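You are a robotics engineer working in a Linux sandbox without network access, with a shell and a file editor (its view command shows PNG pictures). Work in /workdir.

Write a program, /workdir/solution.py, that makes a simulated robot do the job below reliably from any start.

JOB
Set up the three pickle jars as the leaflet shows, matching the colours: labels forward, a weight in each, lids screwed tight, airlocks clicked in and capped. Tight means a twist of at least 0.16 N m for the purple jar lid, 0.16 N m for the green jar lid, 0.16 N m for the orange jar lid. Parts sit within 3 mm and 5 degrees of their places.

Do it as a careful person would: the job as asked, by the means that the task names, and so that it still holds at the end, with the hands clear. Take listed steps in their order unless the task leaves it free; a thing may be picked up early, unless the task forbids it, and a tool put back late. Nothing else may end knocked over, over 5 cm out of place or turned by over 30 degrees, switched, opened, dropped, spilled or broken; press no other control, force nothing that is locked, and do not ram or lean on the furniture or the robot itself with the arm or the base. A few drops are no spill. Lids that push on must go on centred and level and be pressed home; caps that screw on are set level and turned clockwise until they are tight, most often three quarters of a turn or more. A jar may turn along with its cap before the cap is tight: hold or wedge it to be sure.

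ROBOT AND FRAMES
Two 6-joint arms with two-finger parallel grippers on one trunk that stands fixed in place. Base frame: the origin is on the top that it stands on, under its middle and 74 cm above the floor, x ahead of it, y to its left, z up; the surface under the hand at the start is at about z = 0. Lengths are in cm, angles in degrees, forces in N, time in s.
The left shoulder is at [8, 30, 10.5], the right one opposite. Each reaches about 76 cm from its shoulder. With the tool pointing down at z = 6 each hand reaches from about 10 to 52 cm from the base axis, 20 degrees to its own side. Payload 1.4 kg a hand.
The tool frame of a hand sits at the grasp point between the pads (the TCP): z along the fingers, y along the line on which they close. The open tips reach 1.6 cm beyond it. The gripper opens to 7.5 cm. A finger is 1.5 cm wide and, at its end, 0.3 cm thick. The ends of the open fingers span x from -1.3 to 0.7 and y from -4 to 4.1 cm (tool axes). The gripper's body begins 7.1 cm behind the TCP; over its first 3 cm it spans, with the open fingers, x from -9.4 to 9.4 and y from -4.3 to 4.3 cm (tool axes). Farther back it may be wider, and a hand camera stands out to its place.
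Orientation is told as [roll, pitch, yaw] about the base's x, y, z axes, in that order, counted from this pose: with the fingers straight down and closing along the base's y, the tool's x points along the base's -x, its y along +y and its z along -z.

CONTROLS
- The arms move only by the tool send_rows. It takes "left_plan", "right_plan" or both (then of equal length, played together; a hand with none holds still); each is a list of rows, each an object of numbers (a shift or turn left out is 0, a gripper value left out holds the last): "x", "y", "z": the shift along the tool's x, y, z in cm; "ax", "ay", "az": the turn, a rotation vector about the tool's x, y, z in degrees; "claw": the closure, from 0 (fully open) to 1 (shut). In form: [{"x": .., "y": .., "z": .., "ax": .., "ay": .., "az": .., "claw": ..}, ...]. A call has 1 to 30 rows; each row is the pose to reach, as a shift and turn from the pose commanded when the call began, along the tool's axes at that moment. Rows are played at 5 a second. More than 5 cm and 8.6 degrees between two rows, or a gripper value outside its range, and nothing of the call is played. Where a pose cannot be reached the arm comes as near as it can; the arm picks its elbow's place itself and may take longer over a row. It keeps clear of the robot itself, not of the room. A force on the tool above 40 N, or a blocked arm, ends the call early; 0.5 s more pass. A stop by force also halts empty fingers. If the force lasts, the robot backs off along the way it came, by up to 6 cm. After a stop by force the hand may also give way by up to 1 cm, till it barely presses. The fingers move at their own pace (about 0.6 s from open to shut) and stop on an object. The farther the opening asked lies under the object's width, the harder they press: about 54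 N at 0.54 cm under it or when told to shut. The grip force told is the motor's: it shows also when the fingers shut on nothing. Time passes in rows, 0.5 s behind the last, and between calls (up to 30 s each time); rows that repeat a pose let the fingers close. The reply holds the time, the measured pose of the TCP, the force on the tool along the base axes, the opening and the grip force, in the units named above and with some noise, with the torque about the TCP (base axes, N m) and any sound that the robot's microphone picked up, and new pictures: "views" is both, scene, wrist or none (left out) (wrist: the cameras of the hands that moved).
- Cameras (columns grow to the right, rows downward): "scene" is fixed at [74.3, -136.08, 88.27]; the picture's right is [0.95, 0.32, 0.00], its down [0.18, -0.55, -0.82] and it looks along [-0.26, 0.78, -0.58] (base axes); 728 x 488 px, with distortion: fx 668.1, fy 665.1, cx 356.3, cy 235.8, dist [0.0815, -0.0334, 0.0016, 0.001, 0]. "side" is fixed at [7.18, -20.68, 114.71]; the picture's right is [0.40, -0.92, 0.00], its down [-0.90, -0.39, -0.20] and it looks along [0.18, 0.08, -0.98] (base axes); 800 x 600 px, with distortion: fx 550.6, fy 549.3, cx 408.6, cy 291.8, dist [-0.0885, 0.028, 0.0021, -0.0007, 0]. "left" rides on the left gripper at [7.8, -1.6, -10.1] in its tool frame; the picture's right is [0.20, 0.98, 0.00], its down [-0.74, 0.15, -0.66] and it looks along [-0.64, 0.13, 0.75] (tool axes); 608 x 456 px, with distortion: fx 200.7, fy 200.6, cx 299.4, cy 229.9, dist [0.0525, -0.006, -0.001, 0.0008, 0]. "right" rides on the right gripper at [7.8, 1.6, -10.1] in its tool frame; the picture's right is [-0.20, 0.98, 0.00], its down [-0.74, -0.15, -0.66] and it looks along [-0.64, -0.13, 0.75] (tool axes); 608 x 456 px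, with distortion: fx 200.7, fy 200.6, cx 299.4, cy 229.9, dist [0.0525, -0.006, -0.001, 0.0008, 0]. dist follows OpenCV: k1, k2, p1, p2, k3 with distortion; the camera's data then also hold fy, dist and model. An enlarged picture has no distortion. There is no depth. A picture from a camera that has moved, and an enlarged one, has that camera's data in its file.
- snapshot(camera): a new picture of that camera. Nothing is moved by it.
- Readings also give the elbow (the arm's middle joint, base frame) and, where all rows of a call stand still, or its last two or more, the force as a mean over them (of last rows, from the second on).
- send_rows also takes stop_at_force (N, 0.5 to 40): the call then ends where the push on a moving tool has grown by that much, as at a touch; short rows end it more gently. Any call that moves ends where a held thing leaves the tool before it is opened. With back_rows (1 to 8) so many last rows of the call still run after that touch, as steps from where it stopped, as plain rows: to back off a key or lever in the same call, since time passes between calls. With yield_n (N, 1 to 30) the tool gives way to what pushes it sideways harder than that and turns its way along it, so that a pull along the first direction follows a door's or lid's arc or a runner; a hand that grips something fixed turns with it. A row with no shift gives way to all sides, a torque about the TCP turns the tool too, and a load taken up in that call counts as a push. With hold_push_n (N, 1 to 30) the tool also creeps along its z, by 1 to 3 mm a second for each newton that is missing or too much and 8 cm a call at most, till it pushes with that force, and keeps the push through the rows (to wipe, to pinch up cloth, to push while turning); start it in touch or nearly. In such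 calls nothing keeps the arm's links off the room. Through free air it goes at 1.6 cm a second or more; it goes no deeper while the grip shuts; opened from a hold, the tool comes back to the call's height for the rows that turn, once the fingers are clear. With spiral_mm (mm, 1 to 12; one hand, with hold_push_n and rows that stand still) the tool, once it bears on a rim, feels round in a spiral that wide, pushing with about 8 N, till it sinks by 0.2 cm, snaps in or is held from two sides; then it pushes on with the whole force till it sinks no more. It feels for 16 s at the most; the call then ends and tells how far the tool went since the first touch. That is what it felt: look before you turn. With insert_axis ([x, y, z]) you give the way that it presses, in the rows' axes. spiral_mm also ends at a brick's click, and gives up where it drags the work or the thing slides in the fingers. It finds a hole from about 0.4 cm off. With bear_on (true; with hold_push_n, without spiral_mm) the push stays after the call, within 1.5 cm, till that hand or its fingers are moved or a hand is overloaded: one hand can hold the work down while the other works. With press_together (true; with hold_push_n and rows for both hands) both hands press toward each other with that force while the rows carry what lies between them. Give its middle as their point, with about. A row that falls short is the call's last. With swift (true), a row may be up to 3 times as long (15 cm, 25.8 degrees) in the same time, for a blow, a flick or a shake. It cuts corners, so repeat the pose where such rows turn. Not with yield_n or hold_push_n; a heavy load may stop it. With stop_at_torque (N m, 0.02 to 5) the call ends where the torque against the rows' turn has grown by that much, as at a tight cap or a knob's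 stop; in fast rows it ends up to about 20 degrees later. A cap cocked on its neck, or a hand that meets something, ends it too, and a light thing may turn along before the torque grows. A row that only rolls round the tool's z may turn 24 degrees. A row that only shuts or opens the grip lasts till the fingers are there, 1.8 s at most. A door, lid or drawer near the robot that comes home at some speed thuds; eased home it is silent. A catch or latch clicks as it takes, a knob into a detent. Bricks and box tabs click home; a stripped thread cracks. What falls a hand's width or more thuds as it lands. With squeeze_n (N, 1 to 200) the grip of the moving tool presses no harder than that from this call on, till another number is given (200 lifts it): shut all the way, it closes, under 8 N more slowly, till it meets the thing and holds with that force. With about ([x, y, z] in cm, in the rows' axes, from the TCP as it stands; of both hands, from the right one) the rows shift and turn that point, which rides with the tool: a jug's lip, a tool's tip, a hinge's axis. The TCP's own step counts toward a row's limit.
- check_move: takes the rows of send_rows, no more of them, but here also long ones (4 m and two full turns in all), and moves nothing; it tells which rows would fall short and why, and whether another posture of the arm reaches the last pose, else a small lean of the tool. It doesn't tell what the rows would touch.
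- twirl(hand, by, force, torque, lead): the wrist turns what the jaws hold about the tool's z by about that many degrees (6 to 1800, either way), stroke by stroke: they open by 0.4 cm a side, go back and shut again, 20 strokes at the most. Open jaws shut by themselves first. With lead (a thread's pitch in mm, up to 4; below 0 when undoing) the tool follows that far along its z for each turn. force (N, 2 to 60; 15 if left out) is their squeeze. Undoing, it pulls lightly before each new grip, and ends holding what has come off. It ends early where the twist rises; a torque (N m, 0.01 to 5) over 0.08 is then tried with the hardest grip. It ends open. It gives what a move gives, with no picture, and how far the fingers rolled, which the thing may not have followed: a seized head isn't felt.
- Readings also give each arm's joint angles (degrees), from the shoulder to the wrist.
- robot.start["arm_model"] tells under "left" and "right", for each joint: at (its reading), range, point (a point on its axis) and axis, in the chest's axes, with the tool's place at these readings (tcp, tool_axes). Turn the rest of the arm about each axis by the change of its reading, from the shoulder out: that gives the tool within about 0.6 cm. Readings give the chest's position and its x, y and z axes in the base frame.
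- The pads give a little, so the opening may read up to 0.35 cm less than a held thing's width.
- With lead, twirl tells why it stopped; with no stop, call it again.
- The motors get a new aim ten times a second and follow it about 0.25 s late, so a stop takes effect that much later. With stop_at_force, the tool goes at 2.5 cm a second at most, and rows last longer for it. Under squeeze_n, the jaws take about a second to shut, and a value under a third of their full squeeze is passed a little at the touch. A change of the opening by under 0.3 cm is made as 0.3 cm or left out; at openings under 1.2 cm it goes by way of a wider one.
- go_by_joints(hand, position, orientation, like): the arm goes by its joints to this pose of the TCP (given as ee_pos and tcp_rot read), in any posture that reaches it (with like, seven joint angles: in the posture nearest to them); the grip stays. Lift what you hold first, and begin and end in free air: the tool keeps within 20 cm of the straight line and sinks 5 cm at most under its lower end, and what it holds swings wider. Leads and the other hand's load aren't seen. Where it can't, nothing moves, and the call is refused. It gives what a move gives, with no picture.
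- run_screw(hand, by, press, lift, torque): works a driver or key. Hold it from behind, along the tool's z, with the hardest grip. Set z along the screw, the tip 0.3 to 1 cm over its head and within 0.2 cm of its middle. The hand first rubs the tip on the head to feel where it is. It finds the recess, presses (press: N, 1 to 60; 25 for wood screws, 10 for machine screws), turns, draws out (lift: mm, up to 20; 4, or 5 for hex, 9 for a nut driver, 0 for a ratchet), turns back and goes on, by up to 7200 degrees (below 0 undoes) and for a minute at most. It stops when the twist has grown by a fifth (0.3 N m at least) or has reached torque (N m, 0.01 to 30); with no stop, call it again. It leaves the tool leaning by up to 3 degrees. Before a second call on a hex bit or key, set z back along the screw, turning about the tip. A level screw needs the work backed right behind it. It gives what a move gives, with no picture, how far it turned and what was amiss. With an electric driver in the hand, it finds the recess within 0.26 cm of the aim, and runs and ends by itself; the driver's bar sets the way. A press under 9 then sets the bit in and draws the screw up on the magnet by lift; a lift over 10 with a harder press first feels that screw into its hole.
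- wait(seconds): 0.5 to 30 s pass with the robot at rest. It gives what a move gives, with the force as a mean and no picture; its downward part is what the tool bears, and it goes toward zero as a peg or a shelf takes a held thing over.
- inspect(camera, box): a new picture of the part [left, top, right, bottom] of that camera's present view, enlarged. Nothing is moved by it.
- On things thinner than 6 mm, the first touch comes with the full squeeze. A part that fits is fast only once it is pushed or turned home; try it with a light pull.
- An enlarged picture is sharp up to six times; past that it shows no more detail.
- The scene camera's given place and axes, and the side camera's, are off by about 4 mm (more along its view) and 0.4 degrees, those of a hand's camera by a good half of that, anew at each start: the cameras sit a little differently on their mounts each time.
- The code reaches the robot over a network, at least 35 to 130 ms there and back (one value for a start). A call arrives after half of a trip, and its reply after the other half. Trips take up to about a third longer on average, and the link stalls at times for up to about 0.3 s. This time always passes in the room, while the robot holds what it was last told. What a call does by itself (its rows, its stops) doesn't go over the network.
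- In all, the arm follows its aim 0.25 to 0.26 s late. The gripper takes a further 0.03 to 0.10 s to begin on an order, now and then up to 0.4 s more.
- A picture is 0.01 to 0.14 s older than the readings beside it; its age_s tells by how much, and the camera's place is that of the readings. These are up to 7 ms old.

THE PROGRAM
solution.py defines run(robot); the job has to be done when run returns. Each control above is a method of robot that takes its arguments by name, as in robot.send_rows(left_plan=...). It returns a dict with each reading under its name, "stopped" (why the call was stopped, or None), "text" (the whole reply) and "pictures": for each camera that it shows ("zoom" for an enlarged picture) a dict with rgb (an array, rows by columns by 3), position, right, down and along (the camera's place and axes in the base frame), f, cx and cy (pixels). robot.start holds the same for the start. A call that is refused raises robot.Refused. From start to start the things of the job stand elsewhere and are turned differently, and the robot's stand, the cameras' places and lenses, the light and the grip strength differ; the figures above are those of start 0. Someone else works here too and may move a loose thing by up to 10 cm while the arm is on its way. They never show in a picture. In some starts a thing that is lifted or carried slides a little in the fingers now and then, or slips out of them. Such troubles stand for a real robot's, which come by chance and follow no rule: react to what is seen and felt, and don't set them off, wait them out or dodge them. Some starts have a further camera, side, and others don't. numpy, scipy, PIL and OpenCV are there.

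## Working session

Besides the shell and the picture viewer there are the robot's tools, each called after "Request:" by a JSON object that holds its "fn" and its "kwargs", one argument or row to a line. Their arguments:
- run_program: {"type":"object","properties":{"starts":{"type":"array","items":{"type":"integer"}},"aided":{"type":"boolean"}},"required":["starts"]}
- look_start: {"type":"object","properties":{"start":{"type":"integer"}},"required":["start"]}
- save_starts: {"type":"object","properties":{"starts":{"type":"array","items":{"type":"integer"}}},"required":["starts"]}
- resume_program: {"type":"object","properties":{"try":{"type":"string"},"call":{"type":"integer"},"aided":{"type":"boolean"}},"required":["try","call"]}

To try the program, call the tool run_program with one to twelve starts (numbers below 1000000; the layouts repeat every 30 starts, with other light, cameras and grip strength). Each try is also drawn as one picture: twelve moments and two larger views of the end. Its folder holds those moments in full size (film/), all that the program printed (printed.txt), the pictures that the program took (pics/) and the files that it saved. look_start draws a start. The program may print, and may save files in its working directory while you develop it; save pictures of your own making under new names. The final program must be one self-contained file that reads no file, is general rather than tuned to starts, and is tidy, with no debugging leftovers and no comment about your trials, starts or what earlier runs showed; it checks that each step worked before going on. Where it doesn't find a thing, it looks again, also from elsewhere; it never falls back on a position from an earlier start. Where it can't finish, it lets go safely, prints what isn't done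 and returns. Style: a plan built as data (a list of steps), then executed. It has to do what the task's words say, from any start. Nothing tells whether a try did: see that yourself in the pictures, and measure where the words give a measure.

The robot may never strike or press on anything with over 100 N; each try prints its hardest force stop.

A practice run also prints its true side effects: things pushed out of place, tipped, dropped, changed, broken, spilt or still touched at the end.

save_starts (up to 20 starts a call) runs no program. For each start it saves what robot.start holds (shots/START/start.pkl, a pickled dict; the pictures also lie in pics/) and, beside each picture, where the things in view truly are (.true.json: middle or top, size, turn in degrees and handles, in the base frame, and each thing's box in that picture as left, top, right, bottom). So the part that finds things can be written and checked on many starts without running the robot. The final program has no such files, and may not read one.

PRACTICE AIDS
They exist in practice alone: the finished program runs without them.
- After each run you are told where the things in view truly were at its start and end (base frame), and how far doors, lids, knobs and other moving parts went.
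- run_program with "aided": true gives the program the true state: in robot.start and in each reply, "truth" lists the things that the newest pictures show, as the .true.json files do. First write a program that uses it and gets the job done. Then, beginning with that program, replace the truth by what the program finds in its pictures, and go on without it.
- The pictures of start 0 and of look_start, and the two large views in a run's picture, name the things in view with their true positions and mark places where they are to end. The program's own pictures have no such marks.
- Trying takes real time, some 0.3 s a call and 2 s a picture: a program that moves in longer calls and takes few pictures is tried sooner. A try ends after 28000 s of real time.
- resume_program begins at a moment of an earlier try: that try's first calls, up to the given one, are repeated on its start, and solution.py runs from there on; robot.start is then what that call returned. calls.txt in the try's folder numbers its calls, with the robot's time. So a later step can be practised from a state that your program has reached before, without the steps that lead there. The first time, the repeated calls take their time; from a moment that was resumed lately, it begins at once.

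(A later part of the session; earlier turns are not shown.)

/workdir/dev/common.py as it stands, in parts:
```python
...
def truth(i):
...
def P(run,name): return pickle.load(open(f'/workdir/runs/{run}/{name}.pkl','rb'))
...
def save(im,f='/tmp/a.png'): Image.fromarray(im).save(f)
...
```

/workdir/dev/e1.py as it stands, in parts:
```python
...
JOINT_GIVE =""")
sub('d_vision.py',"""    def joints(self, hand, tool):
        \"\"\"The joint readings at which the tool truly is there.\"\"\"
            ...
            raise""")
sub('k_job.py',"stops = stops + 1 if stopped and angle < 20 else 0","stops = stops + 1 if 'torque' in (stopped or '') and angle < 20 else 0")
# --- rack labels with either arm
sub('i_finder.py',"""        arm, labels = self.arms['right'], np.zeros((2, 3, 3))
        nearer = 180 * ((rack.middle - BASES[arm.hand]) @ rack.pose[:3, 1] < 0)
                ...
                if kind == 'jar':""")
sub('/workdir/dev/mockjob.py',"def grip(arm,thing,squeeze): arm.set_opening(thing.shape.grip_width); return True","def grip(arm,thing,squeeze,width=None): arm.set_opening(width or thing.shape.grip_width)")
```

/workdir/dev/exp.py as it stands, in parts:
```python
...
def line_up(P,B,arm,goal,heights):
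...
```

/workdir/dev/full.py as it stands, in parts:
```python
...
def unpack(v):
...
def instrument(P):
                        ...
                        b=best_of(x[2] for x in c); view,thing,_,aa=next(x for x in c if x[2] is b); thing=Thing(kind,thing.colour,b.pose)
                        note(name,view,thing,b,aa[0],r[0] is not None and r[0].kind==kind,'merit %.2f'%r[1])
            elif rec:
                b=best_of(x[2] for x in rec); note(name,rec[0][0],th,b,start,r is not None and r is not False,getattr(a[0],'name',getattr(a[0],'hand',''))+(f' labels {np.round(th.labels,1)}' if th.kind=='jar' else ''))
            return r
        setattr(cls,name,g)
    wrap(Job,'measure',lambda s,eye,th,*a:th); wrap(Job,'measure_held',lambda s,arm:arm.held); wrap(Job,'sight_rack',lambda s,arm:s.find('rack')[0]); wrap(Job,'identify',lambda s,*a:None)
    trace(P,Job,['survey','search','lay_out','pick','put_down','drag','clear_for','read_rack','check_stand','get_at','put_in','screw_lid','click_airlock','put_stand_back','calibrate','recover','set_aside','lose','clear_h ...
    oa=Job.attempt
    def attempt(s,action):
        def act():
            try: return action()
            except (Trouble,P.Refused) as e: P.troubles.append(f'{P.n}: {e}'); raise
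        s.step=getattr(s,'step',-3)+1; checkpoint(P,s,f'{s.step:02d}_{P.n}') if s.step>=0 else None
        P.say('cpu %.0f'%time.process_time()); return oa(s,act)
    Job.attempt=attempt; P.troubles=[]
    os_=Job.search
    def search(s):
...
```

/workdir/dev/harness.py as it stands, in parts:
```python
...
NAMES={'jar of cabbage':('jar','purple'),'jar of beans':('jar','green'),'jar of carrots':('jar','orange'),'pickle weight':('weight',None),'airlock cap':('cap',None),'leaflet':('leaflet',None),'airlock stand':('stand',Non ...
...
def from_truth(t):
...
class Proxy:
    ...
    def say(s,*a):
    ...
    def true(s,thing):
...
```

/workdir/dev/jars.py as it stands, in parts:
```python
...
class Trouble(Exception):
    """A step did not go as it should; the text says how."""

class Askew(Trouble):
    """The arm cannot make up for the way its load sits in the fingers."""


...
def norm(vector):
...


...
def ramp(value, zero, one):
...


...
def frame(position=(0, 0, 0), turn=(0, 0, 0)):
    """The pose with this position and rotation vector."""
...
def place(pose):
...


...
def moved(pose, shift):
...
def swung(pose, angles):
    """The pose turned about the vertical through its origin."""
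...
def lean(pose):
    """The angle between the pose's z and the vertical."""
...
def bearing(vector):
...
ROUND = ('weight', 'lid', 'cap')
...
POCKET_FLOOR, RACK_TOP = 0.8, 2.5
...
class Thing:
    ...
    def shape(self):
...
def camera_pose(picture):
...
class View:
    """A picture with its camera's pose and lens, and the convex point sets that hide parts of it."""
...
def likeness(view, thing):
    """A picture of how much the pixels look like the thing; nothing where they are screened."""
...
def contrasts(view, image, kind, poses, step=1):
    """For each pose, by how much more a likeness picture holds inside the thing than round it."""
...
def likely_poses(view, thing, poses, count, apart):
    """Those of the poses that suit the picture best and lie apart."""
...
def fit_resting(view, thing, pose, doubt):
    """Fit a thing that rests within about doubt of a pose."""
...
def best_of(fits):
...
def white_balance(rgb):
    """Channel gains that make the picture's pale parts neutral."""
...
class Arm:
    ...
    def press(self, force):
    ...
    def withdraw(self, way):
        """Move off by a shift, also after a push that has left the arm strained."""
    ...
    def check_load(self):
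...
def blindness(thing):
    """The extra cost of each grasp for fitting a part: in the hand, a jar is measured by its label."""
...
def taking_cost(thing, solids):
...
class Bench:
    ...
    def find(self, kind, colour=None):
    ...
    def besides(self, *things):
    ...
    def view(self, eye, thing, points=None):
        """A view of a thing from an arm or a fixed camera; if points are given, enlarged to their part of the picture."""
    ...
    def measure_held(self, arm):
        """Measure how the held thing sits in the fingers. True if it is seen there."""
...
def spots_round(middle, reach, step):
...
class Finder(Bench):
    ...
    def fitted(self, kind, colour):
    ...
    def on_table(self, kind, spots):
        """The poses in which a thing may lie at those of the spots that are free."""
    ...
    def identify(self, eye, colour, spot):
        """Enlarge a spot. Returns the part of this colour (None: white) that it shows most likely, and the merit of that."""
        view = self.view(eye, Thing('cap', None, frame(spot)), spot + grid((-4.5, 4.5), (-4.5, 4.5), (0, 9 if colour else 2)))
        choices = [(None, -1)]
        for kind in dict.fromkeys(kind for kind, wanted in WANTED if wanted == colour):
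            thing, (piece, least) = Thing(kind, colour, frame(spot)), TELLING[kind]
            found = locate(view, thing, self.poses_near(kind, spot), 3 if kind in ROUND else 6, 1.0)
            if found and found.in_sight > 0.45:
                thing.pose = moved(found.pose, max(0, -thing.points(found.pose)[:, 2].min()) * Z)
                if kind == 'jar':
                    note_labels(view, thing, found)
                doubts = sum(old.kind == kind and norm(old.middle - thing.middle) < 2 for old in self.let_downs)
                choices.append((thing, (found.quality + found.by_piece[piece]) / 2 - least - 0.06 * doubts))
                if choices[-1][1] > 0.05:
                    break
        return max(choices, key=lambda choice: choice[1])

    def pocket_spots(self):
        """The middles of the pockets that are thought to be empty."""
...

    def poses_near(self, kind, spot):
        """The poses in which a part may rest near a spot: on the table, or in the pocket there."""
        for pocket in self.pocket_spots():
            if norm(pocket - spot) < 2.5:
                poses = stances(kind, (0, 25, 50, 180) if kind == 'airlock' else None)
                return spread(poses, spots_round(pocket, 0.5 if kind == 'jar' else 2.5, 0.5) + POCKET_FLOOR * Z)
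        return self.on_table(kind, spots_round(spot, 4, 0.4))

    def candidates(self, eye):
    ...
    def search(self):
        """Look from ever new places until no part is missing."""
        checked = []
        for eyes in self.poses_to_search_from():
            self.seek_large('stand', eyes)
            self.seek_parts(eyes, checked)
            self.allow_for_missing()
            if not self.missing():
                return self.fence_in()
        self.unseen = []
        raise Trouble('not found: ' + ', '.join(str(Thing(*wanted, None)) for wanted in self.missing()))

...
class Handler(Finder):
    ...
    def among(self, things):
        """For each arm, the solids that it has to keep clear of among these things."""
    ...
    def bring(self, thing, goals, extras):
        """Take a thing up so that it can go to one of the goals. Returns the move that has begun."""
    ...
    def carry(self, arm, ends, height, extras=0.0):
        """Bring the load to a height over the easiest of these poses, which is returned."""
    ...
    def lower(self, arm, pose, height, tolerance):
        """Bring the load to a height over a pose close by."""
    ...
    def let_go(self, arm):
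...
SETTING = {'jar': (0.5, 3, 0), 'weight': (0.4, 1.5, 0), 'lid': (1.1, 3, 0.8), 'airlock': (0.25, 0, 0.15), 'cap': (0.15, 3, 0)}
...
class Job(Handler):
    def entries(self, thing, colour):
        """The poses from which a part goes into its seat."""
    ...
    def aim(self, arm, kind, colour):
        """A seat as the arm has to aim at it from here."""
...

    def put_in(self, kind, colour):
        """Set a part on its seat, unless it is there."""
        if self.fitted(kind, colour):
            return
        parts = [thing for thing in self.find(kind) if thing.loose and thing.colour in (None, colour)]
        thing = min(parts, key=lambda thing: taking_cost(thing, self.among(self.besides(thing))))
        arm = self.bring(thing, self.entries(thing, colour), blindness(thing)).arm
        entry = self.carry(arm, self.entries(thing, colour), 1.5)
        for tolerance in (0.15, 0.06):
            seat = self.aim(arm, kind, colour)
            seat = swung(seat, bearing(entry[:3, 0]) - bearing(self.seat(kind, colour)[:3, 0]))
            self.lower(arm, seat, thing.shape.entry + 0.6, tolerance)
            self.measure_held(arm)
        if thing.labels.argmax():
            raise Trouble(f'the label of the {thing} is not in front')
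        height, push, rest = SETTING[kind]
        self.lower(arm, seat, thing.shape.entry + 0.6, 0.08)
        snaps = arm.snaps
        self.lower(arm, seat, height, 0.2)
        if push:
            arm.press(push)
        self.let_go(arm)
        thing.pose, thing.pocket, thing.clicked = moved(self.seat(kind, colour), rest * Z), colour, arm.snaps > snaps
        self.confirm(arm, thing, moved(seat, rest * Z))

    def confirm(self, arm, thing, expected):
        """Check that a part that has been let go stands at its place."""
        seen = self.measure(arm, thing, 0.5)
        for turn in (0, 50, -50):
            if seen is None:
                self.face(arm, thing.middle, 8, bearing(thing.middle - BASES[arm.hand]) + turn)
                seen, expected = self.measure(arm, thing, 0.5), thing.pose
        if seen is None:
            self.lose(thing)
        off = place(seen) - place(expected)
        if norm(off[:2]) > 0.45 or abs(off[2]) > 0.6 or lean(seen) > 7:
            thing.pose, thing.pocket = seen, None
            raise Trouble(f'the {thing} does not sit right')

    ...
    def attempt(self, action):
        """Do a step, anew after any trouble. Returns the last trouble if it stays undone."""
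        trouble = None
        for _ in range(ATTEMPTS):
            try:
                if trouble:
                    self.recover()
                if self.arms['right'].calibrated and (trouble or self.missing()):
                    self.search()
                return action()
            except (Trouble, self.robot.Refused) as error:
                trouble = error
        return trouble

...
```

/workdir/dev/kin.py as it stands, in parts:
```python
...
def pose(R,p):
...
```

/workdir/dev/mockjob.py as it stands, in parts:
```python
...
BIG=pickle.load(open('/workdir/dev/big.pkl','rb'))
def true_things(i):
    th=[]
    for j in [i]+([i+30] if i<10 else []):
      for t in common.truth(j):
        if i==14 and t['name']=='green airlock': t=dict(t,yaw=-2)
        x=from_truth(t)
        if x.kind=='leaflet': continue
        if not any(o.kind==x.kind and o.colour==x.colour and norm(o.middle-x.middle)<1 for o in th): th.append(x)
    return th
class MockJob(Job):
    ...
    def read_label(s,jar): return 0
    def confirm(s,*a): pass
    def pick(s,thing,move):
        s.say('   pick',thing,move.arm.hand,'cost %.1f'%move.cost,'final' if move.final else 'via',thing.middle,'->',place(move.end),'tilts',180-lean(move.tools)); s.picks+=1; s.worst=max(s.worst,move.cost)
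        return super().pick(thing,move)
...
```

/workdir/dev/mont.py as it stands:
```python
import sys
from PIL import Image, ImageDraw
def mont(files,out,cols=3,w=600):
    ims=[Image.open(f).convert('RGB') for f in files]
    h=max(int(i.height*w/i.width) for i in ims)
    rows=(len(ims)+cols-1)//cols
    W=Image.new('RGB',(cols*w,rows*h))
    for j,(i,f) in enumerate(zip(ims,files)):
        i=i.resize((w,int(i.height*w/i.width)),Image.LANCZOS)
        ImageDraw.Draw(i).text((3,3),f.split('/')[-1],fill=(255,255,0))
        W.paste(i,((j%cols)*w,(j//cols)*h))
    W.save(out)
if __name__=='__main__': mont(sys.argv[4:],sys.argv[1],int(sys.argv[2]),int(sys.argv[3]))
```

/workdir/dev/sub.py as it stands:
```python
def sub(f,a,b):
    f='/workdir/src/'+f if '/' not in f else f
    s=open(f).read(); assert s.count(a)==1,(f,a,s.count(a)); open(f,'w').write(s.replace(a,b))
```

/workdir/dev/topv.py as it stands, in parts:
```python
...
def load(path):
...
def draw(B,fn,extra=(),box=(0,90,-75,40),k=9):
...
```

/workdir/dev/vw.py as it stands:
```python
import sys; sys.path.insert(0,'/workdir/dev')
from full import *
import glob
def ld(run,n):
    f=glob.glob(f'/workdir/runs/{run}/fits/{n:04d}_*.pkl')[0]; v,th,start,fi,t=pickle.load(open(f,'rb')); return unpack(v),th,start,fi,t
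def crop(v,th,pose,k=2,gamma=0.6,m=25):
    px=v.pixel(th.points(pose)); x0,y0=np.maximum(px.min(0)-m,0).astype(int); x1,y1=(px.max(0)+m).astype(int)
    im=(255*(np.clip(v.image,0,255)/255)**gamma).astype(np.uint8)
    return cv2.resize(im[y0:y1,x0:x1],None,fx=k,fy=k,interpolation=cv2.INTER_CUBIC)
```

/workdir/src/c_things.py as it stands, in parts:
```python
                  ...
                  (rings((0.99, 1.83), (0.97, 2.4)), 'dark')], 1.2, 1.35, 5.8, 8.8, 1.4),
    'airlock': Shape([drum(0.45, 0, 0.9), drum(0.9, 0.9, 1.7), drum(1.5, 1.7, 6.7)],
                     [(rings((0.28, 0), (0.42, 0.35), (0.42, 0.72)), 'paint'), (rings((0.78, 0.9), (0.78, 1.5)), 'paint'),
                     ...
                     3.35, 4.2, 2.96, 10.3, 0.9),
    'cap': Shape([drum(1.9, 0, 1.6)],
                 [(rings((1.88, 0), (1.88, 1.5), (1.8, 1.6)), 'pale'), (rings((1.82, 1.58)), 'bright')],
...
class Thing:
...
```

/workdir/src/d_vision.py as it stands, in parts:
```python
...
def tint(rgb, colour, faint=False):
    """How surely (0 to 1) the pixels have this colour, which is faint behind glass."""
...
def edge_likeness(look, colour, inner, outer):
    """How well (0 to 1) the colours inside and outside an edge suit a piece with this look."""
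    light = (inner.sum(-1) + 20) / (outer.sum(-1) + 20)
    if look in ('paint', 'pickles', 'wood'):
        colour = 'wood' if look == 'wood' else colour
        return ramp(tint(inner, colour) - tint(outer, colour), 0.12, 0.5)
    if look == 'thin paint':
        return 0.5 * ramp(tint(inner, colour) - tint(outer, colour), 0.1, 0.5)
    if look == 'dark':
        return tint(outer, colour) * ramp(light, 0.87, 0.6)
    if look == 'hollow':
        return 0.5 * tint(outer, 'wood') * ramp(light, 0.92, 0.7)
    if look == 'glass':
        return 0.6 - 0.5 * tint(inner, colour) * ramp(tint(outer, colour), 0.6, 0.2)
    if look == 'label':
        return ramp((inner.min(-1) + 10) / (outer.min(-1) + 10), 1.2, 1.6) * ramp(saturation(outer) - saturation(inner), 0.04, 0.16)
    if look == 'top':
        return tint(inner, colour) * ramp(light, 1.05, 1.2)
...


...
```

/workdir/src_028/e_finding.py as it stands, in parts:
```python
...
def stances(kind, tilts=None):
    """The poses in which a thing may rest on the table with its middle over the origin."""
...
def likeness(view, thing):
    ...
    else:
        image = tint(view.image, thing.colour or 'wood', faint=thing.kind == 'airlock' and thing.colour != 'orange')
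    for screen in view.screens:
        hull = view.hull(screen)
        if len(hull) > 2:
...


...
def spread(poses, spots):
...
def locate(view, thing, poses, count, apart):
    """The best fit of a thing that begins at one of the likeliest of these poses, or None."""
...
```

```bash
cd /workdir/dev; cat > t4.py <<'E'
from vw import *
from topv import load
import glob
from multiprocessing import Pool
def one(fn):
    v,th,s,f,t=pickle.load(open(fn,'rb'))
    if th.colour!='orange' or not t or norm((place(f.pose@frame(3.35*Z))-t['centre'])[:2])>3.5: return
    v=unpack(v); th=Thing('airlock','orange',f.pose); c=np.array(t['centre'])
    poses=spread(stances('airlock',(0,25,50,180)),spots_round(np.array([40.4,-16.3,0]),2.5,0.5)+0.8*Z)
    g=locate(v,th,poses,6,1.0)
    Image.fromarray(dbg.draw(v,th,g.pose,k=1)).save('/tmp/p_'+fn.split('/')[-1][:4]+'.jpg')
    return fn.split('/')[-1][:4],place(v.pose).round(),'q %.2f'%g.quality,np.array(g.by_piece),place(g.pose@frame(3.35*Z))-c,'lean %.0f'%lean(g.pose),'merit %.2f'%((g.quality+g.by_piece[2])/2-0.42)
if __name__=='__main__':
    fs=sorted(glob.glob('/workdir/runs/028_start19/fits/0[0-3]*_identify_airlock.pkl'))
    with Pool(2) as p:
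        for o in p.map(one,fs):
            if o: print(*o)
E
cat > e2.py <<'E'
from sub import sub
sub('d_vision.py',"""    if look in ('paint', 'pickles', 'wood'):
        colour = 'wood' if look == 'wood' else colour
        return ramp(tint(inner, colour) - tint(outer, colour), 0.12, 0.5)
    if look == 'thin paint':
        return 0.5 * ramp(tint(inner, colour) - tint(outer, colour), 0.1, 0.5)
""","""    if look in ('paint', 'pickles', 'wood'):
        colour = 'wood' if look == 'wood' else colour
        return ramp(tint(inner, colour) - tint(outer, colour), 0.12, 0.5)
    if look in ('plastic', 'thin plastic'):
        as_vivid = ramp(np.ptp(outer, axis=-1) / (np.ptp(inner, axis=-1) + 1), 0.5, 0.85)
        return ramp(tint(inner, colour) - tint(outer, colour) * as_vivid, 0.12, 0.5) * (1 if look == 'plastic' else 0.5)
""")
s=open('/workdir/src/c_things.py').read()
i=s.index("'airlock': Shape"); j=s.index("'cap': Shape")
s=s[:i]+s[i:j].replace("paint'","plastic'")+s[j:]
open('/workdir/src/c_things.py','w').write(s)
sub('e_finding.py',"""    else:
        image = tint(view.image, thing.colour or 'wood', faint=thing.kind == 'airlock' and thing.colour != 'orange')
""","""    elif (thing.kind, thing.colour) == ('airlock', 'orange'):  # wood in the shade has its hue, but is duller
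        image = tint(view.image, thing.colour) * np.ptp(view.image, axis=-1) / 110
    else:
        image = tint(view.image, thing.colour or 'wood', faint=thing.kind == 'airlock')
""")
E
OMP_NUM_THREADS=1 python t4.py | head -20; python e2.py; ./build.sh; echo; OMP_NUM_THREADS=1 python t4.py | head -20
```

```text
0046 [ 35.  -5. 108.] q 0.28 [0.   0.   0.24 0.   0.09 0.41] [-0.43 -2.27 -0.06] lean 176 merit -0.16
0069 [ 59. -69.  85.] q 0.35 [0.   0.   0.26 0.   0.18 0.51] [-2.59 -0.82 -0.25] lean 29 merit -0.11
0087 [ 35.  -5. 108.] q 0.36 [0.   0.   0.28 0.   0.19 0.5 ] [-0.29  2.11 -0.04] lean 175 merit -0.10
0094 [ 59. -69.  85.] q 0.35 [0.   0.   0.31 0.   0.24 0.44] [-1.97 -1.13 -1.04] lean 45 merit -0.09
0106 [ 35.  -5. 108.] q 0.25 [0.   0.   0.26 0.   0.12 0.33] [-0.38 -2.35 -0.05] lean 175 merit -0.16
0113 [ 59. -69.  85.] q 0.30 [0.   0.   0.21 0.   0.08 0.48] [-2.64 -0.7  -0.25] lean 22 merit -0.17
0124 [ 35.  -5. 108.] q 0.22 [0.66 0.61 0.23 0.03 0.02 0.3 ] [-0.27 -2.1  -1.04] lean 48 merit -0.19
0131 [ 59. -69.  85.] q 0.30 [0.   0.   0.3  0.   0.12 0.44] [ 1.8  -0.91 -1.07] lean 47 merit -0.12
0143 [ 35.  -5. 108.] q 0.22 [0.17 0.22 0.1  0.   0.24 0.35] [ 0.42 -1.45 -1.06] lean 54 merit -0.26
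0150 [ 59. -69.  85.] q 0.30 [0.   0.   0.29 0.01 0.13 0.44] [ 1.81 -0.92 -1.07] lean 47 merit -0.12
0163 [ 35.  -5. 108.] q 0.21 [0.   0.4  0.15 0.05 0.   0.4 ] [-0.04 -2.3  -1.03] lean 47 merit -0.24
0170 [ 59. -69.  85.] q 0.35 [0.   0.   0.25 0.   0.19 0.52] [-2.58 -0.83 -0.25] lean 29 merit -0.12
0183 [ 35.  -5. 108.] q 0.22 [0.67 0.59 0.23 0.02 0.02 0.29] [-0.27 -2.1  -1.04] lean 48 merit -0.19
0190 [ 59. -69.  85.] q 0.30 [0.   0.   0.29 0.   0.13 0.44] [ 1.8  -0.92 -1.07] lean 47 merit -0.13
0325 [ 35.  -5. 108.] q 0.24 [0.   0.   0.23 0.03 0.02 0.4 ] [ 1.74  0.02 -0.26] lean 29 merit -0.19
0332 [ 59. -69.  85.] q 0.31 [0.56 0.62 0.33 0.01 0.13 0.43] [ 1.82 -0.94 -1.04] lean 50 merit -0.10
0347 [ 35.  -5. 108.] q 0.34 [0.   0.   0.29 0.   0.17 0.47] [-0.15  1.95 -0.06] lean 5 merit -0.10
0354 [ 59. -69.  85.] q 0.30 [0.   0.   0.24 0.   0.09 0.47] [-1.73 -1.35 -1.03] lean 48 merit -0.15
0370 [ 35.  -5. 108.] q 0.33 [0.   0.   0.32 0.   0.13 0.45] [-0.35 -2.36 -0.05] lean 175 merit -0.10
0377 [ 59. -69.  85.] q 0.31 [0.   0.   0.21 0.   0.07 0.5 ] [-2.66 -0.66 -0.25] lean 22 merit -0.16

0046 [ 35.  -5. 108.] q 0.55 [0.   0.   0.34 0.   0.39 0.78] [ 0.45 -0.41 -0.05] lean 176 merit 0.02
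0069 [ 59. -69.  85.] q 0.35 [0.   0.   0.3  0.69 0.17 0.47] [-0.05  1.34 -1.04] lean 49 merit -0.09
0087 [ 35.  -5. 108.] q 0.56 [0.   0.   0.35 0.   0.37 0.81] [ 0.51 -0.39 -0.06] lean 175 merit 0.04
0094 [ 59. -69.  85.] q 0.33 [0.   0.   0.25 0.   0.11 0.51] [-1.73 -1.35 -1.04] lean 45 merit -0.13
0106 [ 35.  -5. 108.] q 0.56 [0.   0.   0.35 0.   0.37 0.81] [ 0.51 -0.39 -0.07] lean 175 merit 0.04
0113 [ 59. -69.  85.] q 0.33 [0.   0.   0.32 0.   0.18 0.44] [-1.94 -1.17 -1.03] lean 47 merit -0.10
0124 [ 35.  -5. 108.] q 0.56 [0.   0.   0.35 0.   0.37 0.8 ] [ 0.48 -0.41 -0.06] lean 175 merit 0.03
0131 [ 59. -69.  85.] q 0.32 [0.   0.   0.26 0.16 0.07 0.51] [-0.37  0.84 -1.04] lean 49 merit -0.13
0143 [ 35.  -5. 108.] q 0.56 [0.   0.   0.35 0.   0.38 0.8 ] [ 0.51 -0.39 -0.05] lean 174 merit 0.04
0150 [ 59. -69.  85.] q 0.36 [0.   0.   0.3  0.72 0.18 0.48] [-0.06  1.33 -1.03] lean 49 merit -0.09
0163 [ 35.  -5. 108.] q 0.56 [0.   0.   0.36 0.   0.38 0.81] [ 0.54 -0.33 -0.04] lean 172 merit 0.04
0170 [ 59. -69.  85.] q 0.36 [0.   0.   0.3  0.74 0.16 0.48] [-0.06  1.33 -1.03] lean 49 merit -0.09
0183 [ 35.  -5. 108.] q 0.56 [0.   0.   0.35 0.   0.37 0.81] [ 0.47 -0.41 -0.06] lean 175 merit 0.04
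0190 [ 59. -69.  85.] q 0.42 [0.   0.   0.26 0.32 0.14 0.69] [-0.18  1.2  -1.03] lean 53 merit -0.08
0325 [ 35.  -5. 108.] q 0.56 [0.   0.   0.36 0.   0.38 0.8 ] [ 0.47 -0.41 -0.05] lean 175 merit 0.04
0332 [ 59. -69.  85.] q 0.34 [0.   0.   0.24 0.17 0.07 0.58] [ 0.24  1.09 -1.06] lean 49 merit -0.13
0347 [ 35.  -5. 108.] q 0.56 [0.   0.   0.35 0.   0.37 0.82] [ 0.51 -0.39 -0.07] lean 175 merit 0.04
0354 [ 59. -69.  85.] q 0.31 [0.   0.   0.25 0.   0.13 0.47] [-1.73 -1.34 -1.03] lean 48 merit -0.14
0370 [ 35.  -5. 108.] q 0.56 [0.   0.   0.36 0.   0.37 0.81] [ 0.52 -0.39 -0.07] lean 175 merit 0.04
0377 [ 59. -69.  85.] q 0.28 [0.   0.   0.26 0.   0.11 0.4 ] [ 0.34 -2.92 -0.25] lean 25 merit -0.15
```

```bash
cd /workdir/dev; cat > t5.py <<'E'
from vw import *
ims=[]
for n in (46,69,94):
    fn=f'/workdir/runs/028_start19/fits/{n:04d}_identify_airlock.pkl'
    v,th,s,f,t=pickle.load(open(fn,'rb')); v=unpack(v); th=Thing('airlock','orange',frame([40.8+0.3,-15.9-0.3,0.8]))
    g=fit_resting(v,th,th.pose,0.5); print(n,g.quality,np.array(g.by_piece),place(g.pose),lean(g.pose),len(v.screens))
    L=likeness(v,th); poses=spread(stances('airlock',(0,25,50,180)),spots_round(np.array([40.4,-16.3,0]),2.5,0.5)+0.8*Z)
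    sc=contrasts(v,L,'airlock',poses); print('contrast best',sc.max(),'true',contrasts(v,L,'airlock',g.pose[None]))
    for p in likely_poses(v,th,poses,6,1.0): print('  ',place(p@frame(3.35*Z)),'%.0f'%lean(p),contrasts(v,L,'airlock',p[None]))
    im=dbg.draw(v,th,g.pose,k=1); Image.fromarray(im).save(f'/tmp/q{n}.jpg'); Image.fromarray(np.uint8(np.clip(np.nan_to_num(L)*150,0,255))).convert('RGB').save(f'/tmp/l{n}.jpg')
E
python t5.py; python mont.py /tmp/m.jpg 2 760 /tmp/q46.jpg /tmp/l46.jpg /tmp/q69.jpg /tmp/l69.jpg
```

```text
46 0.4712968602259942 [0.   0.   0.37 0.   0.28 0.65] [ 41.2  -16.46   0.79] 3.2119123134951018 24
contrast best 0.8531118631362915 true [0.78]
   [ 41.4  -16.3    3.95] 25 [0.85]
   [ 41.4  -15.8    3.95] 25 [0.8]
   [ 41.4  -16.3    4.15] 0 [0.79]
   [ 41.4  -16.3    4.15] 180 [0.79]
   [ 41.4  -16.8    3.95] 25 [0.75]
   [ 40.9  -16.8    3.95] 25 [0.75]
69 0.6230316090417439 [0.93 0.76 0.66 0.57 0.15 0.85] [ 41.18 -16.15   0.86] 0.9667694615196485 30
contrast best 0.40237361192703247 true [-0.08]
   [ 42.9  -14.3    3.95] 25 [0.4]
   [ 41.4  -14.3    3.17] 50 [0.36]
   [ 41.4  -13.8    3.17] 50 [0.36]
   [ 38.4  -13.8    3.17] 50 [0.34]
   [ 42.4  -14.3    3.17] 50 [0.32]
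   [ 42.9  -14.8    3.17] 50 [0.31]
94 0.5831145050755742 [0.86 0.81 0.56 0.54 0.17 0.79] [ 41.19 -16.11   0.84] 0.9362395589571778 32
contrast best 0.5308055281639099 true [-0.18]
   [ 40.9  -18.8    3.95] 25 [0.53]
   [ 41.4  -18.3    3.95] 25 [0.5]
   [ 39.4  -17.8    3.17] 50 [0.48]
   [ 40.9  -18.8    4.15] 0 [0.47]
   [ 41.4  -18.8    3.95] 25 [0.45]
   [ 41.4  -18.8    3.17] 50 [0.45]
```

View /tmp/m.jpg

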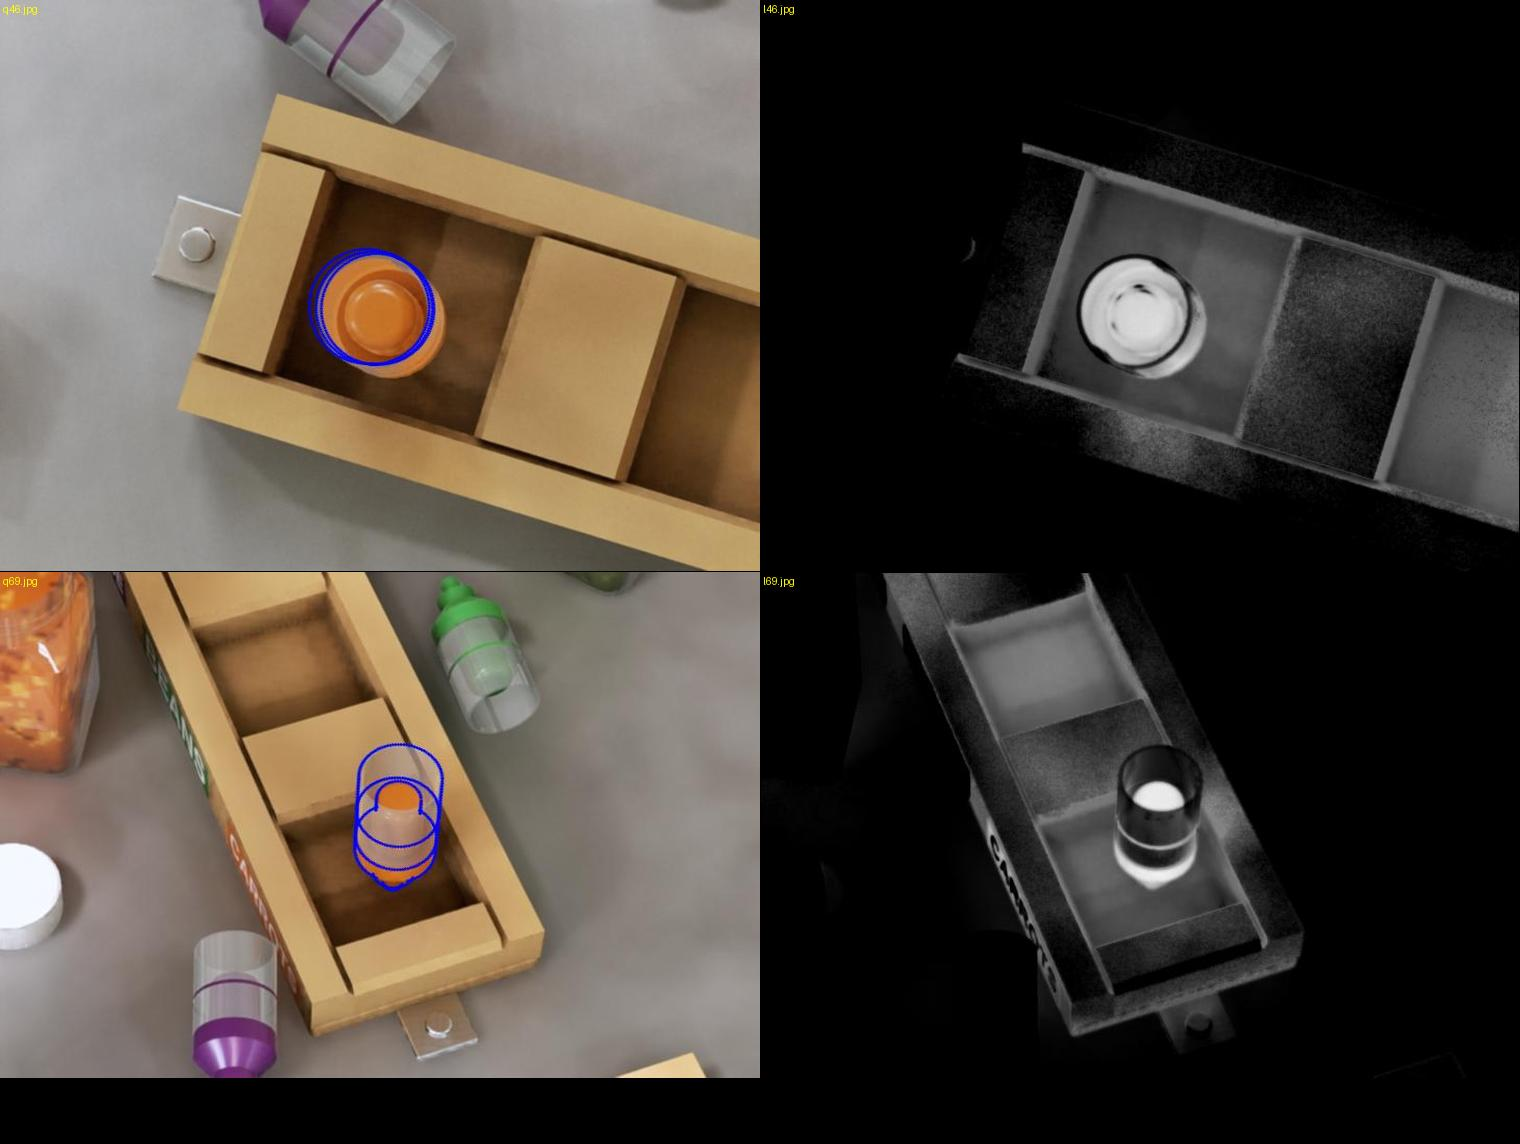

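```bash
cd /workdir/dev; cat > e3.py <<'E'
from sub import sub
sub('i_finder.py',"found = locate(view, thing, self.poses_near(kind, spot), 3 if kind in ROUND else 6, 1.0)","found = self.locate_near(view, thing, spot)")
sub('i_finder.py','''    def poses_near(self, kind, spot):
        """The poses in which a part may rest near a spot: on the table, or in the pocket there."""
        for pocket in self.pocket_spots():
            if norm(pocket - spot) < 2.5:
                poses = stances(kind, (0, 25, 50, 180) if kind == 'airlock' else None)
                return spread(poses, spots_round(pocket, 0.5 if kind == 'jar' else 2.5, 0.5) + POCKET_FLOOR * Z)
        return self.on_table(kind, spots_round(spot, 4, 0.4))
''','''    def locate_near(self, view, thing, spot):
        """The best fit of a part that rests near a spot, on the table or in the pocket there; or None."""
        count = 3 if thing.kind in ROUND else 6
        pocket = next((pocket for pocket in self.pocket_spots() if norm(pocket - spot) < 2.5), None)
        if pocket is None:
            return locate(view, thing, self.on_table(thing.kind, spots_round(spot, 4, 0.4)), count, 1.0)
        poses = stances(thing.kind, (0, 25, 50, 180) if thing.kind == 'airlock' else None)
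        poses = spread(poses, spots_round(pocket, 0.5 if thing.kind == 'jar' else 2.5, 0.5) + POCKET_FLOOR * Z)
        on_tip = frame(spots_round(pocket, 1.3, 1.3) + POCKET_FLOOR * Z) if thing.kind == 'airlock' else ()
        return best_of([locate(view, thing, poses, count, 1.0), *(fit_resting(view, thing, pose, 0.6) for pose in on_tip)])
''')
sub('a_geometry.py','''class Askew(Trouble):''','''class NotFound(Trouble):
    """A whole search has not turned up all the parts."""


class Askew(Trouble):''')
sub('i_finder.py',"raise Trouble('not found: '","raise NotFound('not found: '")
sub('k_job.py','''                trouble = error
        return trouble''','''                if isinstance(trouble, NotFound) and isinstance(error, NotFound):
                    return error
                trouble = error
        return trouble''')
s=open('/workdir/src/k_job.py').read()
i=s.index("    def put_in("); j=s.index("    def confirm(")
s=s[:i]+'''    def line_up(self, arm, colour, entry):
        """Bring the load close over its seat, turned like the entry pose. Returns the seat as the arm has to aim at it."""
        thing = arm.held
        turn = bearing(entry[:3, 0]) - bearing(self.seat(thing.kind, colour)[:3, 0])
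        for tolerance in (0.15, 0.1):
            seat = swung(self.aim(arm, thing.kind, colour), turn)
            self.lower(arm, seat, thing.shape.entry + 0.6, tolerance)
            self.measure_held(arm)
        if thing.labels.argmax():
            raise Trouble(f'the label of the {thing} is not in front')
        self.lower(arm, seat, thing.shape.entry + 0.3, 0.07)
        return seat

    def sink(self, arm, seat):
        """Lower the load into its seat. False if it has come down on the rim."""
        height, push, rest = SETTING[arm.held.kind]
        with contextlib.suppress(Trouble):
            self.lower(arm, seat, height, 0.2)
            if push:
                arm.press(push)
        arm.check_load()
        return place(arm.load)[2] - place(seat)[2] < (rest + arm.held.shape.entry) / 2

    def put_in(self, kind, colour):
        """Set a part on its seat, unless it is there."""
        if self.fitted(kind, colour):
            return
        parts = [thing for thing in self.find(kind) if thing.loose and thing.colour in (None, colour)]
        thing = min(parts, key=lambda thing: taking_cost(thing, self.among(self.besides(thing))))
        arm = self.bring(thing, self.entries(thing, colour), blindness(thing)).arm
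        entry = self.carry(arm, self.entries(thing, colour), 1.5)
        snaps = arm.snaps
        for _ in range(4):
            seat = self.line_up(arm, colour, entry)
            if self.sink(arm, seat):
                break
            arm.withdraw(1.5 * Z)
            self.measure_held(arm)
        else:
            raise Trouble(f'the {thing} does not go in')
        self.let_go(arm)
        rest = SETTING[kind][2] * Z
        thing.pose, thing.pocket, thing.clicked = moved(self.seat(kind, colour), rest), colour, arm.snaps > snaps
        self.confirm(arm, thing, moved(seat, rest))

'''+s[j:]
open('/workdir/src/k_job.py','w').write(s)
sub('/workdir/dev/full.py',"    oa=Job.attempt\n","""    osk=Job.sink
    def sink(s,arm,seat):
        r=osk(s,arm,seat); P.say('SINK',arm.held,r,place(arm.load)-place(seat)-SETTING[arm.held.kind][2]*Z); return r
    Job.sink=sink
    oa=Job.attempt
""")
E
python e3.py; ./build.sh; cat > yaws.py <<'E'
"""true axis of lying airlocks: the truth's yaw is 90 off when one has rolled"""
from harness import *
from jars import *
import common
out={}
for i in range(30):
    S=common.load(i)
    for t in common.truth(i):
        if 'airlock' in t['name'] and NAMES[t['name']][0]=='airlock' and t['tilt']>45:
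            sc=np.zeros(4)
            for cam in ('side','scene'):
                if cam not in S['pictures']: continue
                p=S['pictures'][cam]; v=View(p,camera_pose(p),white_balance(p['rgb']))
                for k in range(4):
                    th=from_truth(dict(t,yaw=t['yaw']+90*k)); L=likeness(v,th)
                    sc[k]+=contrasts(v,L,'airlock',spread(th.pose[None],spots_round(0*Z,0.9,0.3))).max()
            out[i,t['name']]=t['yaw']+90*int(sc.argmax())
            if sc.argmax() or np.sort(sc)[-1]-np.sort(sc)[-2]<0.15: print(i,t['name'],t['centre'],t['yaw'],sc,sc.argmax())
pickle.dump(out,open('yaws.pkl','wb'))
E
python yaws.py
```

```text
5 orange airlock [48.5, -15.5, 1.5] 137.0 [-0.04  0.06 -0.05 -0.13] 1
10 green airlock [54.9, -29.5, 1.5] -54.0 [0.03 0.   0.   0.21] 3
10 orange airlock [59.0, -38.2, 1.5] 111.0 [0.44 0.15 0.47 0.13] 2
11 green airlock [29.6, -16.7, 1.5] 116.0 [0.96 0.48 0.86 0.26] 0
14 green airlock [35.6, -31.6, 1.5] 80.0 [0.3  0.42 0.19 0.82] 3
15 orange airlock [39.5, -31.4, 1.5] 160.0 [0.12 0.04 0.09 0.03] 0
16 purple airlock [55.3, -36.1, 1.5] -36.0 [0.42 0.96 0.47 0.59] 1
17 orange airlock [71.5, -31.4, 1.5] 144.0 [0.19 0.02 0.07 0.02] 0
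18 green airlock [53.5, -63.1, 1.5] 20.0 [0.88 0.41 0.33 0.88] 0
20 purple airlock [55.3, -28.9, 1.5] -17.0 [0.32 0.73 0.23 0.63] 1
21 purple airlock [51.5, -40.1, 1.5] -77.0 [0.06 0.2  0.04 0.52] 3
21 orange airlock [40.6, -38.5, 1.5] 155.0 [0.5  0.67 0.43 0.86] 3
23 green airlock [42.3, -38.2, 1.5] 98.0 [0.91 0.47 0.91 0.41] 2
25 purple airlock [57.7, -17.8, 1.5] 176.0 [0.65 0.93 0.47 0.28] 1
28 green airlock [78.2, -43.9, 1.5] -29.0 [0.92 0.49 0.87 0.57] 0
28 orange airlock [45.7, -10.2, 1.5] -18.0 [0.7  0.37 0.64 0.38] 0
29 green airlock [39.0, -38.2, 1.5] 6.0 [0.98 0.46 0.89 0.34] 0
```

```bash
cd /workdir/dev; python - <<'E'
from sub import sub
sub('/workdir/dev/mockjob.py',"        if i==14 and t['name']=='green airlock': t=dict(t,yaw=-2)\n","        if (YAWS.get((i,t['name']),t['yaw'])-t['yaw'])%180==90: t=dict(t,yaw=YAWS[i,t['name']])\n")
sub('/workdir/dev/mockjob.py',"def true_things(i):","YAWS=pickle.load(open('/workdir/dev/yaws.pkl','rb'))\ndef true_things(i):")
E
time OMP_NUM_THREADS=1 python mockjob.py 5 10 14 16 20 21 25 11 19 4
```

```text
10 FAIL missing 0 calls 368 rows 1798 cpu 13 picks 16 drags 0 clears 0 worst 7.0 stroke 999 left False ['the orange lid does not go in', 'the orange lid does not go in', 'the orange lid does not go in']
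14 FAIL missing 0 calls 378 rows 1922 cpu 28 picks 16 drags 0 clears 0 worst 14.6 stroke 999 left True ['the purple lid does not go in', 'the purple lid does not go in', 'the purple lid does not go in']
5 FAIL missing 0 calls 10 rows 93 cpu 48 picks 0 drags 0 clears 0 worst 0.0 stroke 999 left False ['the orange airlock is out of reach', 'the orange airlock is out of reach', 'the orange airlock is out of reach']
16 FAIL missing 0 calls 399 rows 2139 cpu 20 picks 17 drags 3 clears 0 worst 12.0 stroke 999 left False ['the orange lid does not go in', 'the orange lid does not go in', 'the orange lid does not go in']
20 FAIL missing 0 calls 440 rows 2350 cpu 28 picks 20 drags 3 clears 1 worst 11.1 stroke 999 left True ['the orange lid does not go in', 'the orange lid does not go in', 'the orange lid does not go in']
21 FAIL missing 0 calls 386 rows 1913 cpu 20 picks 17 drags 1 clears 0 worst 7.2 stroke 999 left False ['the orange lid does not go in', 'the orange lid does not go in', 'the orange lid does not go in']
11 FAIL missing 0 calls 443 rows 2534 cpu 13 picks 20 drags 2 clears 0 worst 22.8 stroke 999 left True ['the purple lid does not go in', 'the purple lid does not go in', 'the purple lid does not go in']
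25 FAIL missing 0 calls 436 rows 2398 cpu 31 picks 20 drags 3 clears 0 worst 11.7 stroke 999 left False ['the orange lid does not go in', 'the orange lid does not go in', 'the orange lid does not go in']
19 FAIL missing 0 calls 389 rows 1948 cpu 21 picks 18 drags 0 clears 0 worst 14.2 stroke 999 left False ['the orange lid does not go in', 'the orange lid does not go in', 'the orange lid does not go in']
4 FAIL missing 0 calls 420 rows 2183 cpu 23 picks 19 drags 3 clears 0 worst 7.5 stroke 999 left False ['the orange lid does not go in', 'the orange lid does not go in', 'the orange lid does not go in']
real	2m17.237s
user	4m3.077s
sys	0m1.742s
```

```bash
cd /workdir/dev; python - <<'E'
from sub import sub
sub('/workdir/dev/mockjob.py',"    def confirm(s,*a): pass\n","    def confirm(s,*a): pass\n    def sink(s,arm,seat): super().sink(arm,seat); return True\n")
import common,json
from PIL import Image
ims=[]
o=Image.new('RGB',(1600,800))
for k,(i,name) in enumerate([(5,'orange airlock'),(3,None),(25,None),(16,'purple airlock')]):
    for r,cam in enumerate(('side','scene')):
        try: T=json.load(open(f'/workdir/shots/{i}/pics/000_{cam}.true.json'))
        except Exception as e: continue
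        T=T if isinstance(T,list) else T['things']
        c=[t for t in T if t['name'].endswith('airlock')]
        if name: c=[t for t in c if t['name']==name]
        elif i==25: c=[t for t in c if t['tilt']<45]
        else: c=sorted(c,key=lambda t:abs(t['centre'][0]-45)+abs(t['centre'][1]+20))
        if not c: continue
        b=c[0]['box']; cx,cy=(b[0]+b[2])//2,(b[1]+b[3])//2; print(i,cam,c[0])
        o.paste(Image.open(f'/workdir/shots/{i}/pics/000_{cam}.png').crop((cx-40,cy-40,cx+40,cy+40)).resize((400,400),Image.LANCZOS),(400*k,400*r))
o.save('/tmp/m.jpg')
E
```

```text
5 side {'name': 'orange airlock', 'centre': [48.5, -15.5, 1.5], 'size': [3.0, 3.0, 6.7], 'yaw': 137.0, 'tilt': 90, 'foot_top_z': [0.0, 3.0], 'box': [435, 267, 463, 282]}Traceback (most recent call last):
  File "<stdin>", line 17, in <module>
KeyError: 'box'
```

View /tmp/m.jpg

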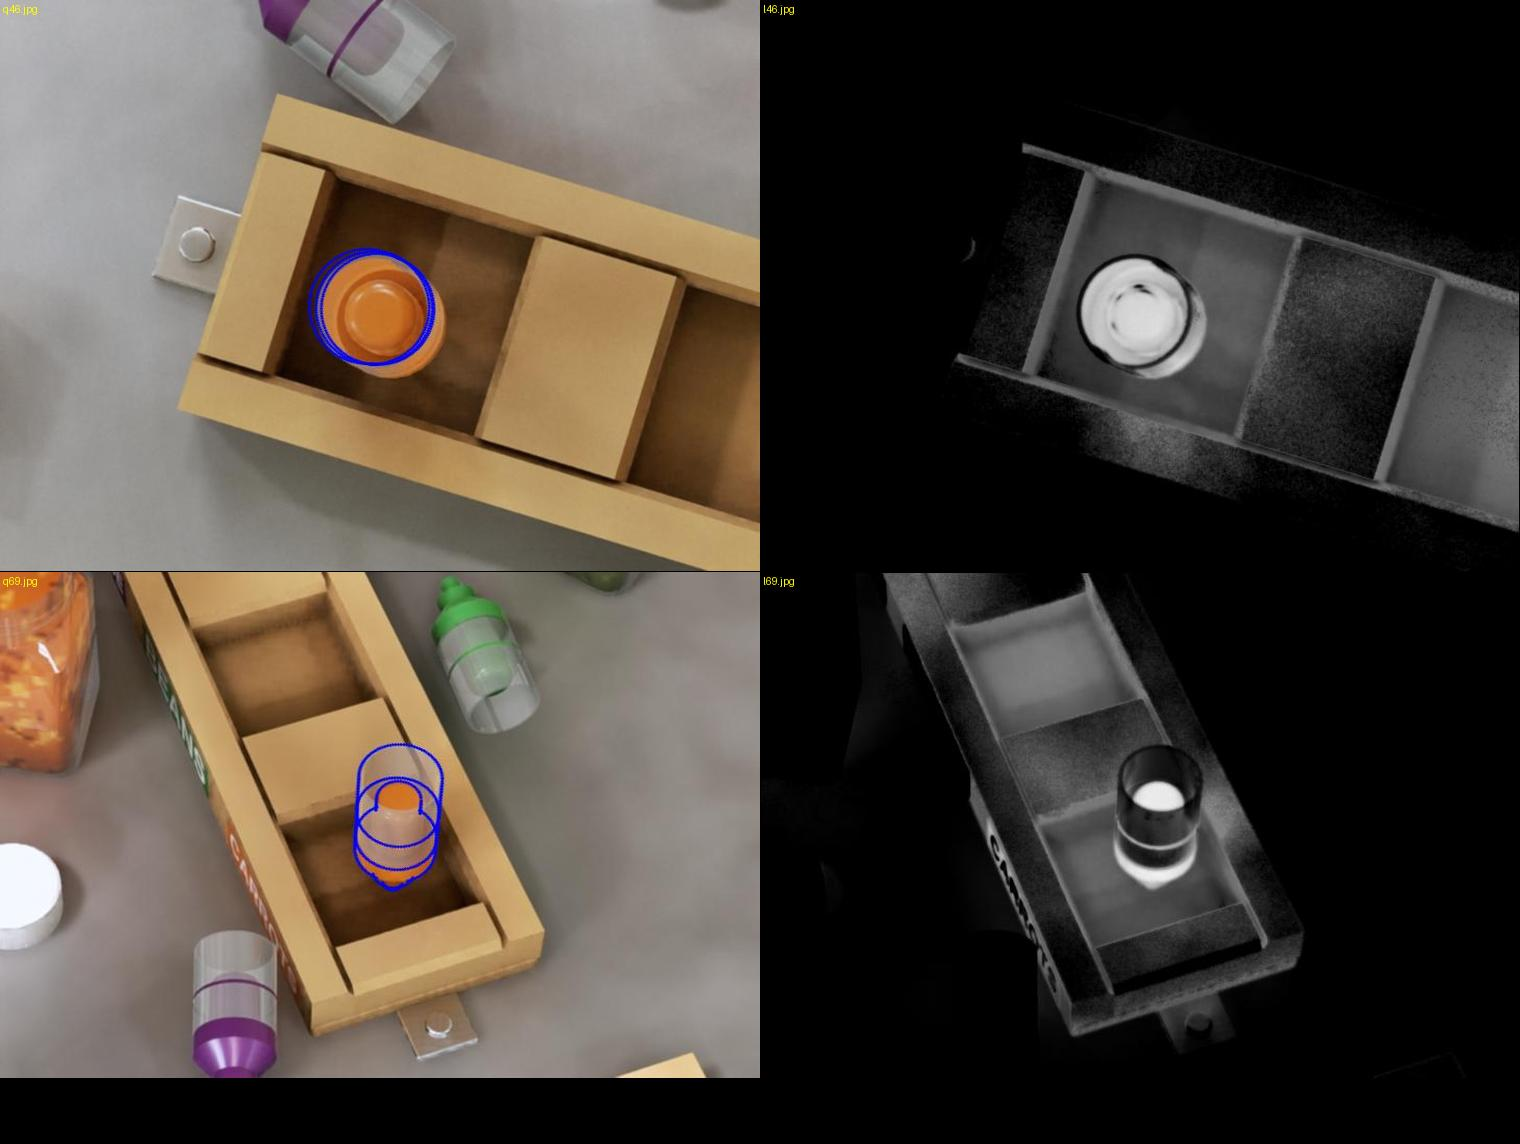

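```bash
cd /workdir/dev; python - <<'E'
import common,json
from PIL import Image
o=Image.new('RGB',(1600,800))
for k,(i,name) in enumerate([(5,'orange airlock'),(3,None),(25,None),(16,'purple airlock')]):
    for r,cam in enumerate(('side','scene')):
        try: T=json.load(open(f'/workdir/shots/{i}/pics/000_{cam}.true.json'))
        except Exception as e: continue
        T=T if isinstance(T,list) else T['things']
        c=[t for t in T if t['name'].endswith('airlock') and 'box' in t]
        if name: c=[t for t in c if t['name']==name]
        elif i==25: c=[t for t in c if t['tilt']<45]
        else: c=sorted(c,key=lambda t:abs(t['centre'][0]-45)+abs(t['centre'][1]+20))
        if not c: continue
        b=c[0]['box']; cx,cy=(b[0]+b[2])//2,(b[1]+b[3])//2; print(i,cam,c[0])
        o.paste(Image.open(f'/workdir/shots/{i}/pics/000_{cam}.png').crop((cx-40,cy-40,cx+40,cy+40)).resize((400,400),Image.LANCZOS),(400*k,400*r))
o.save('/tmp/m2.jpg')
E
```

```text
5 side {'name': 'orange airlock', 'centre': [48.5, -15.5, 1.5], 'size': [3.0, 3.0, 6.7], 'yaw': 137.0, 'tilt': 90, 'foot_top_z': [0.0, 3.0], 'box': [435, 267, 463, 282]}
3 side {'name': 'orange airlock', 'centre': [48.3, -22.1, 1.5], 'size': [3.0, 3.0, 6.7], 'yaw': 129.0, 'tilt': 90, 'foot_top_z': [0.0, 3.0], 'box': [409, 252, 441, 270]}
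3 scene {'name': 'orange airlock', 'centre': [48.3, -22.1, 1.5], 'size': [3.0, 3.0, 6.7], 'yaw': 129.0, 'tilt': 90, 'foot_top_z': [0.0, 3.0], 'box': [411, 227, 426, 251]}
25 side {'name': 'green airlock', 'centre': [48.2, -21.6, 4.2], 'size': [3.0, 3.0, 6.7], 'yaw': 9.0, 'tilt': 0, 'foot_top_z': [0.8, 7.5], 'box': [327, 240, 345, 263]}
25 scene {'name': 'green airlock', 'centre': [48.2, -21.6, 4.2], 'size': [3.0, 3.0, 6.7], 'yaw': 9.0, 'tilt': 0, 'foot_top_z': [0.8, 7.5], 'box': [367, 252, 379, 276]}
16 side {'name': 'purple airlock', 'centre': [55.3, -36.1, 1.5], 'size': [3.0, 3.0, 6.7], 'yaw': -36.0, 'tilt': 90, 'foot_top_z': [-0.2, 3.2], 'box': [515, 260, 531, 292]}
16 scene {'name': 'purple airlock', 'centre': [55.3, -36.1, 1.5], 'size': [3.0, 3.0, 6.7], 'yaw': -36.0, 'tilt': 90, 'foot_top_z': [-0.2, 3.2], 'box': [413, 288, 442, 310]}
```

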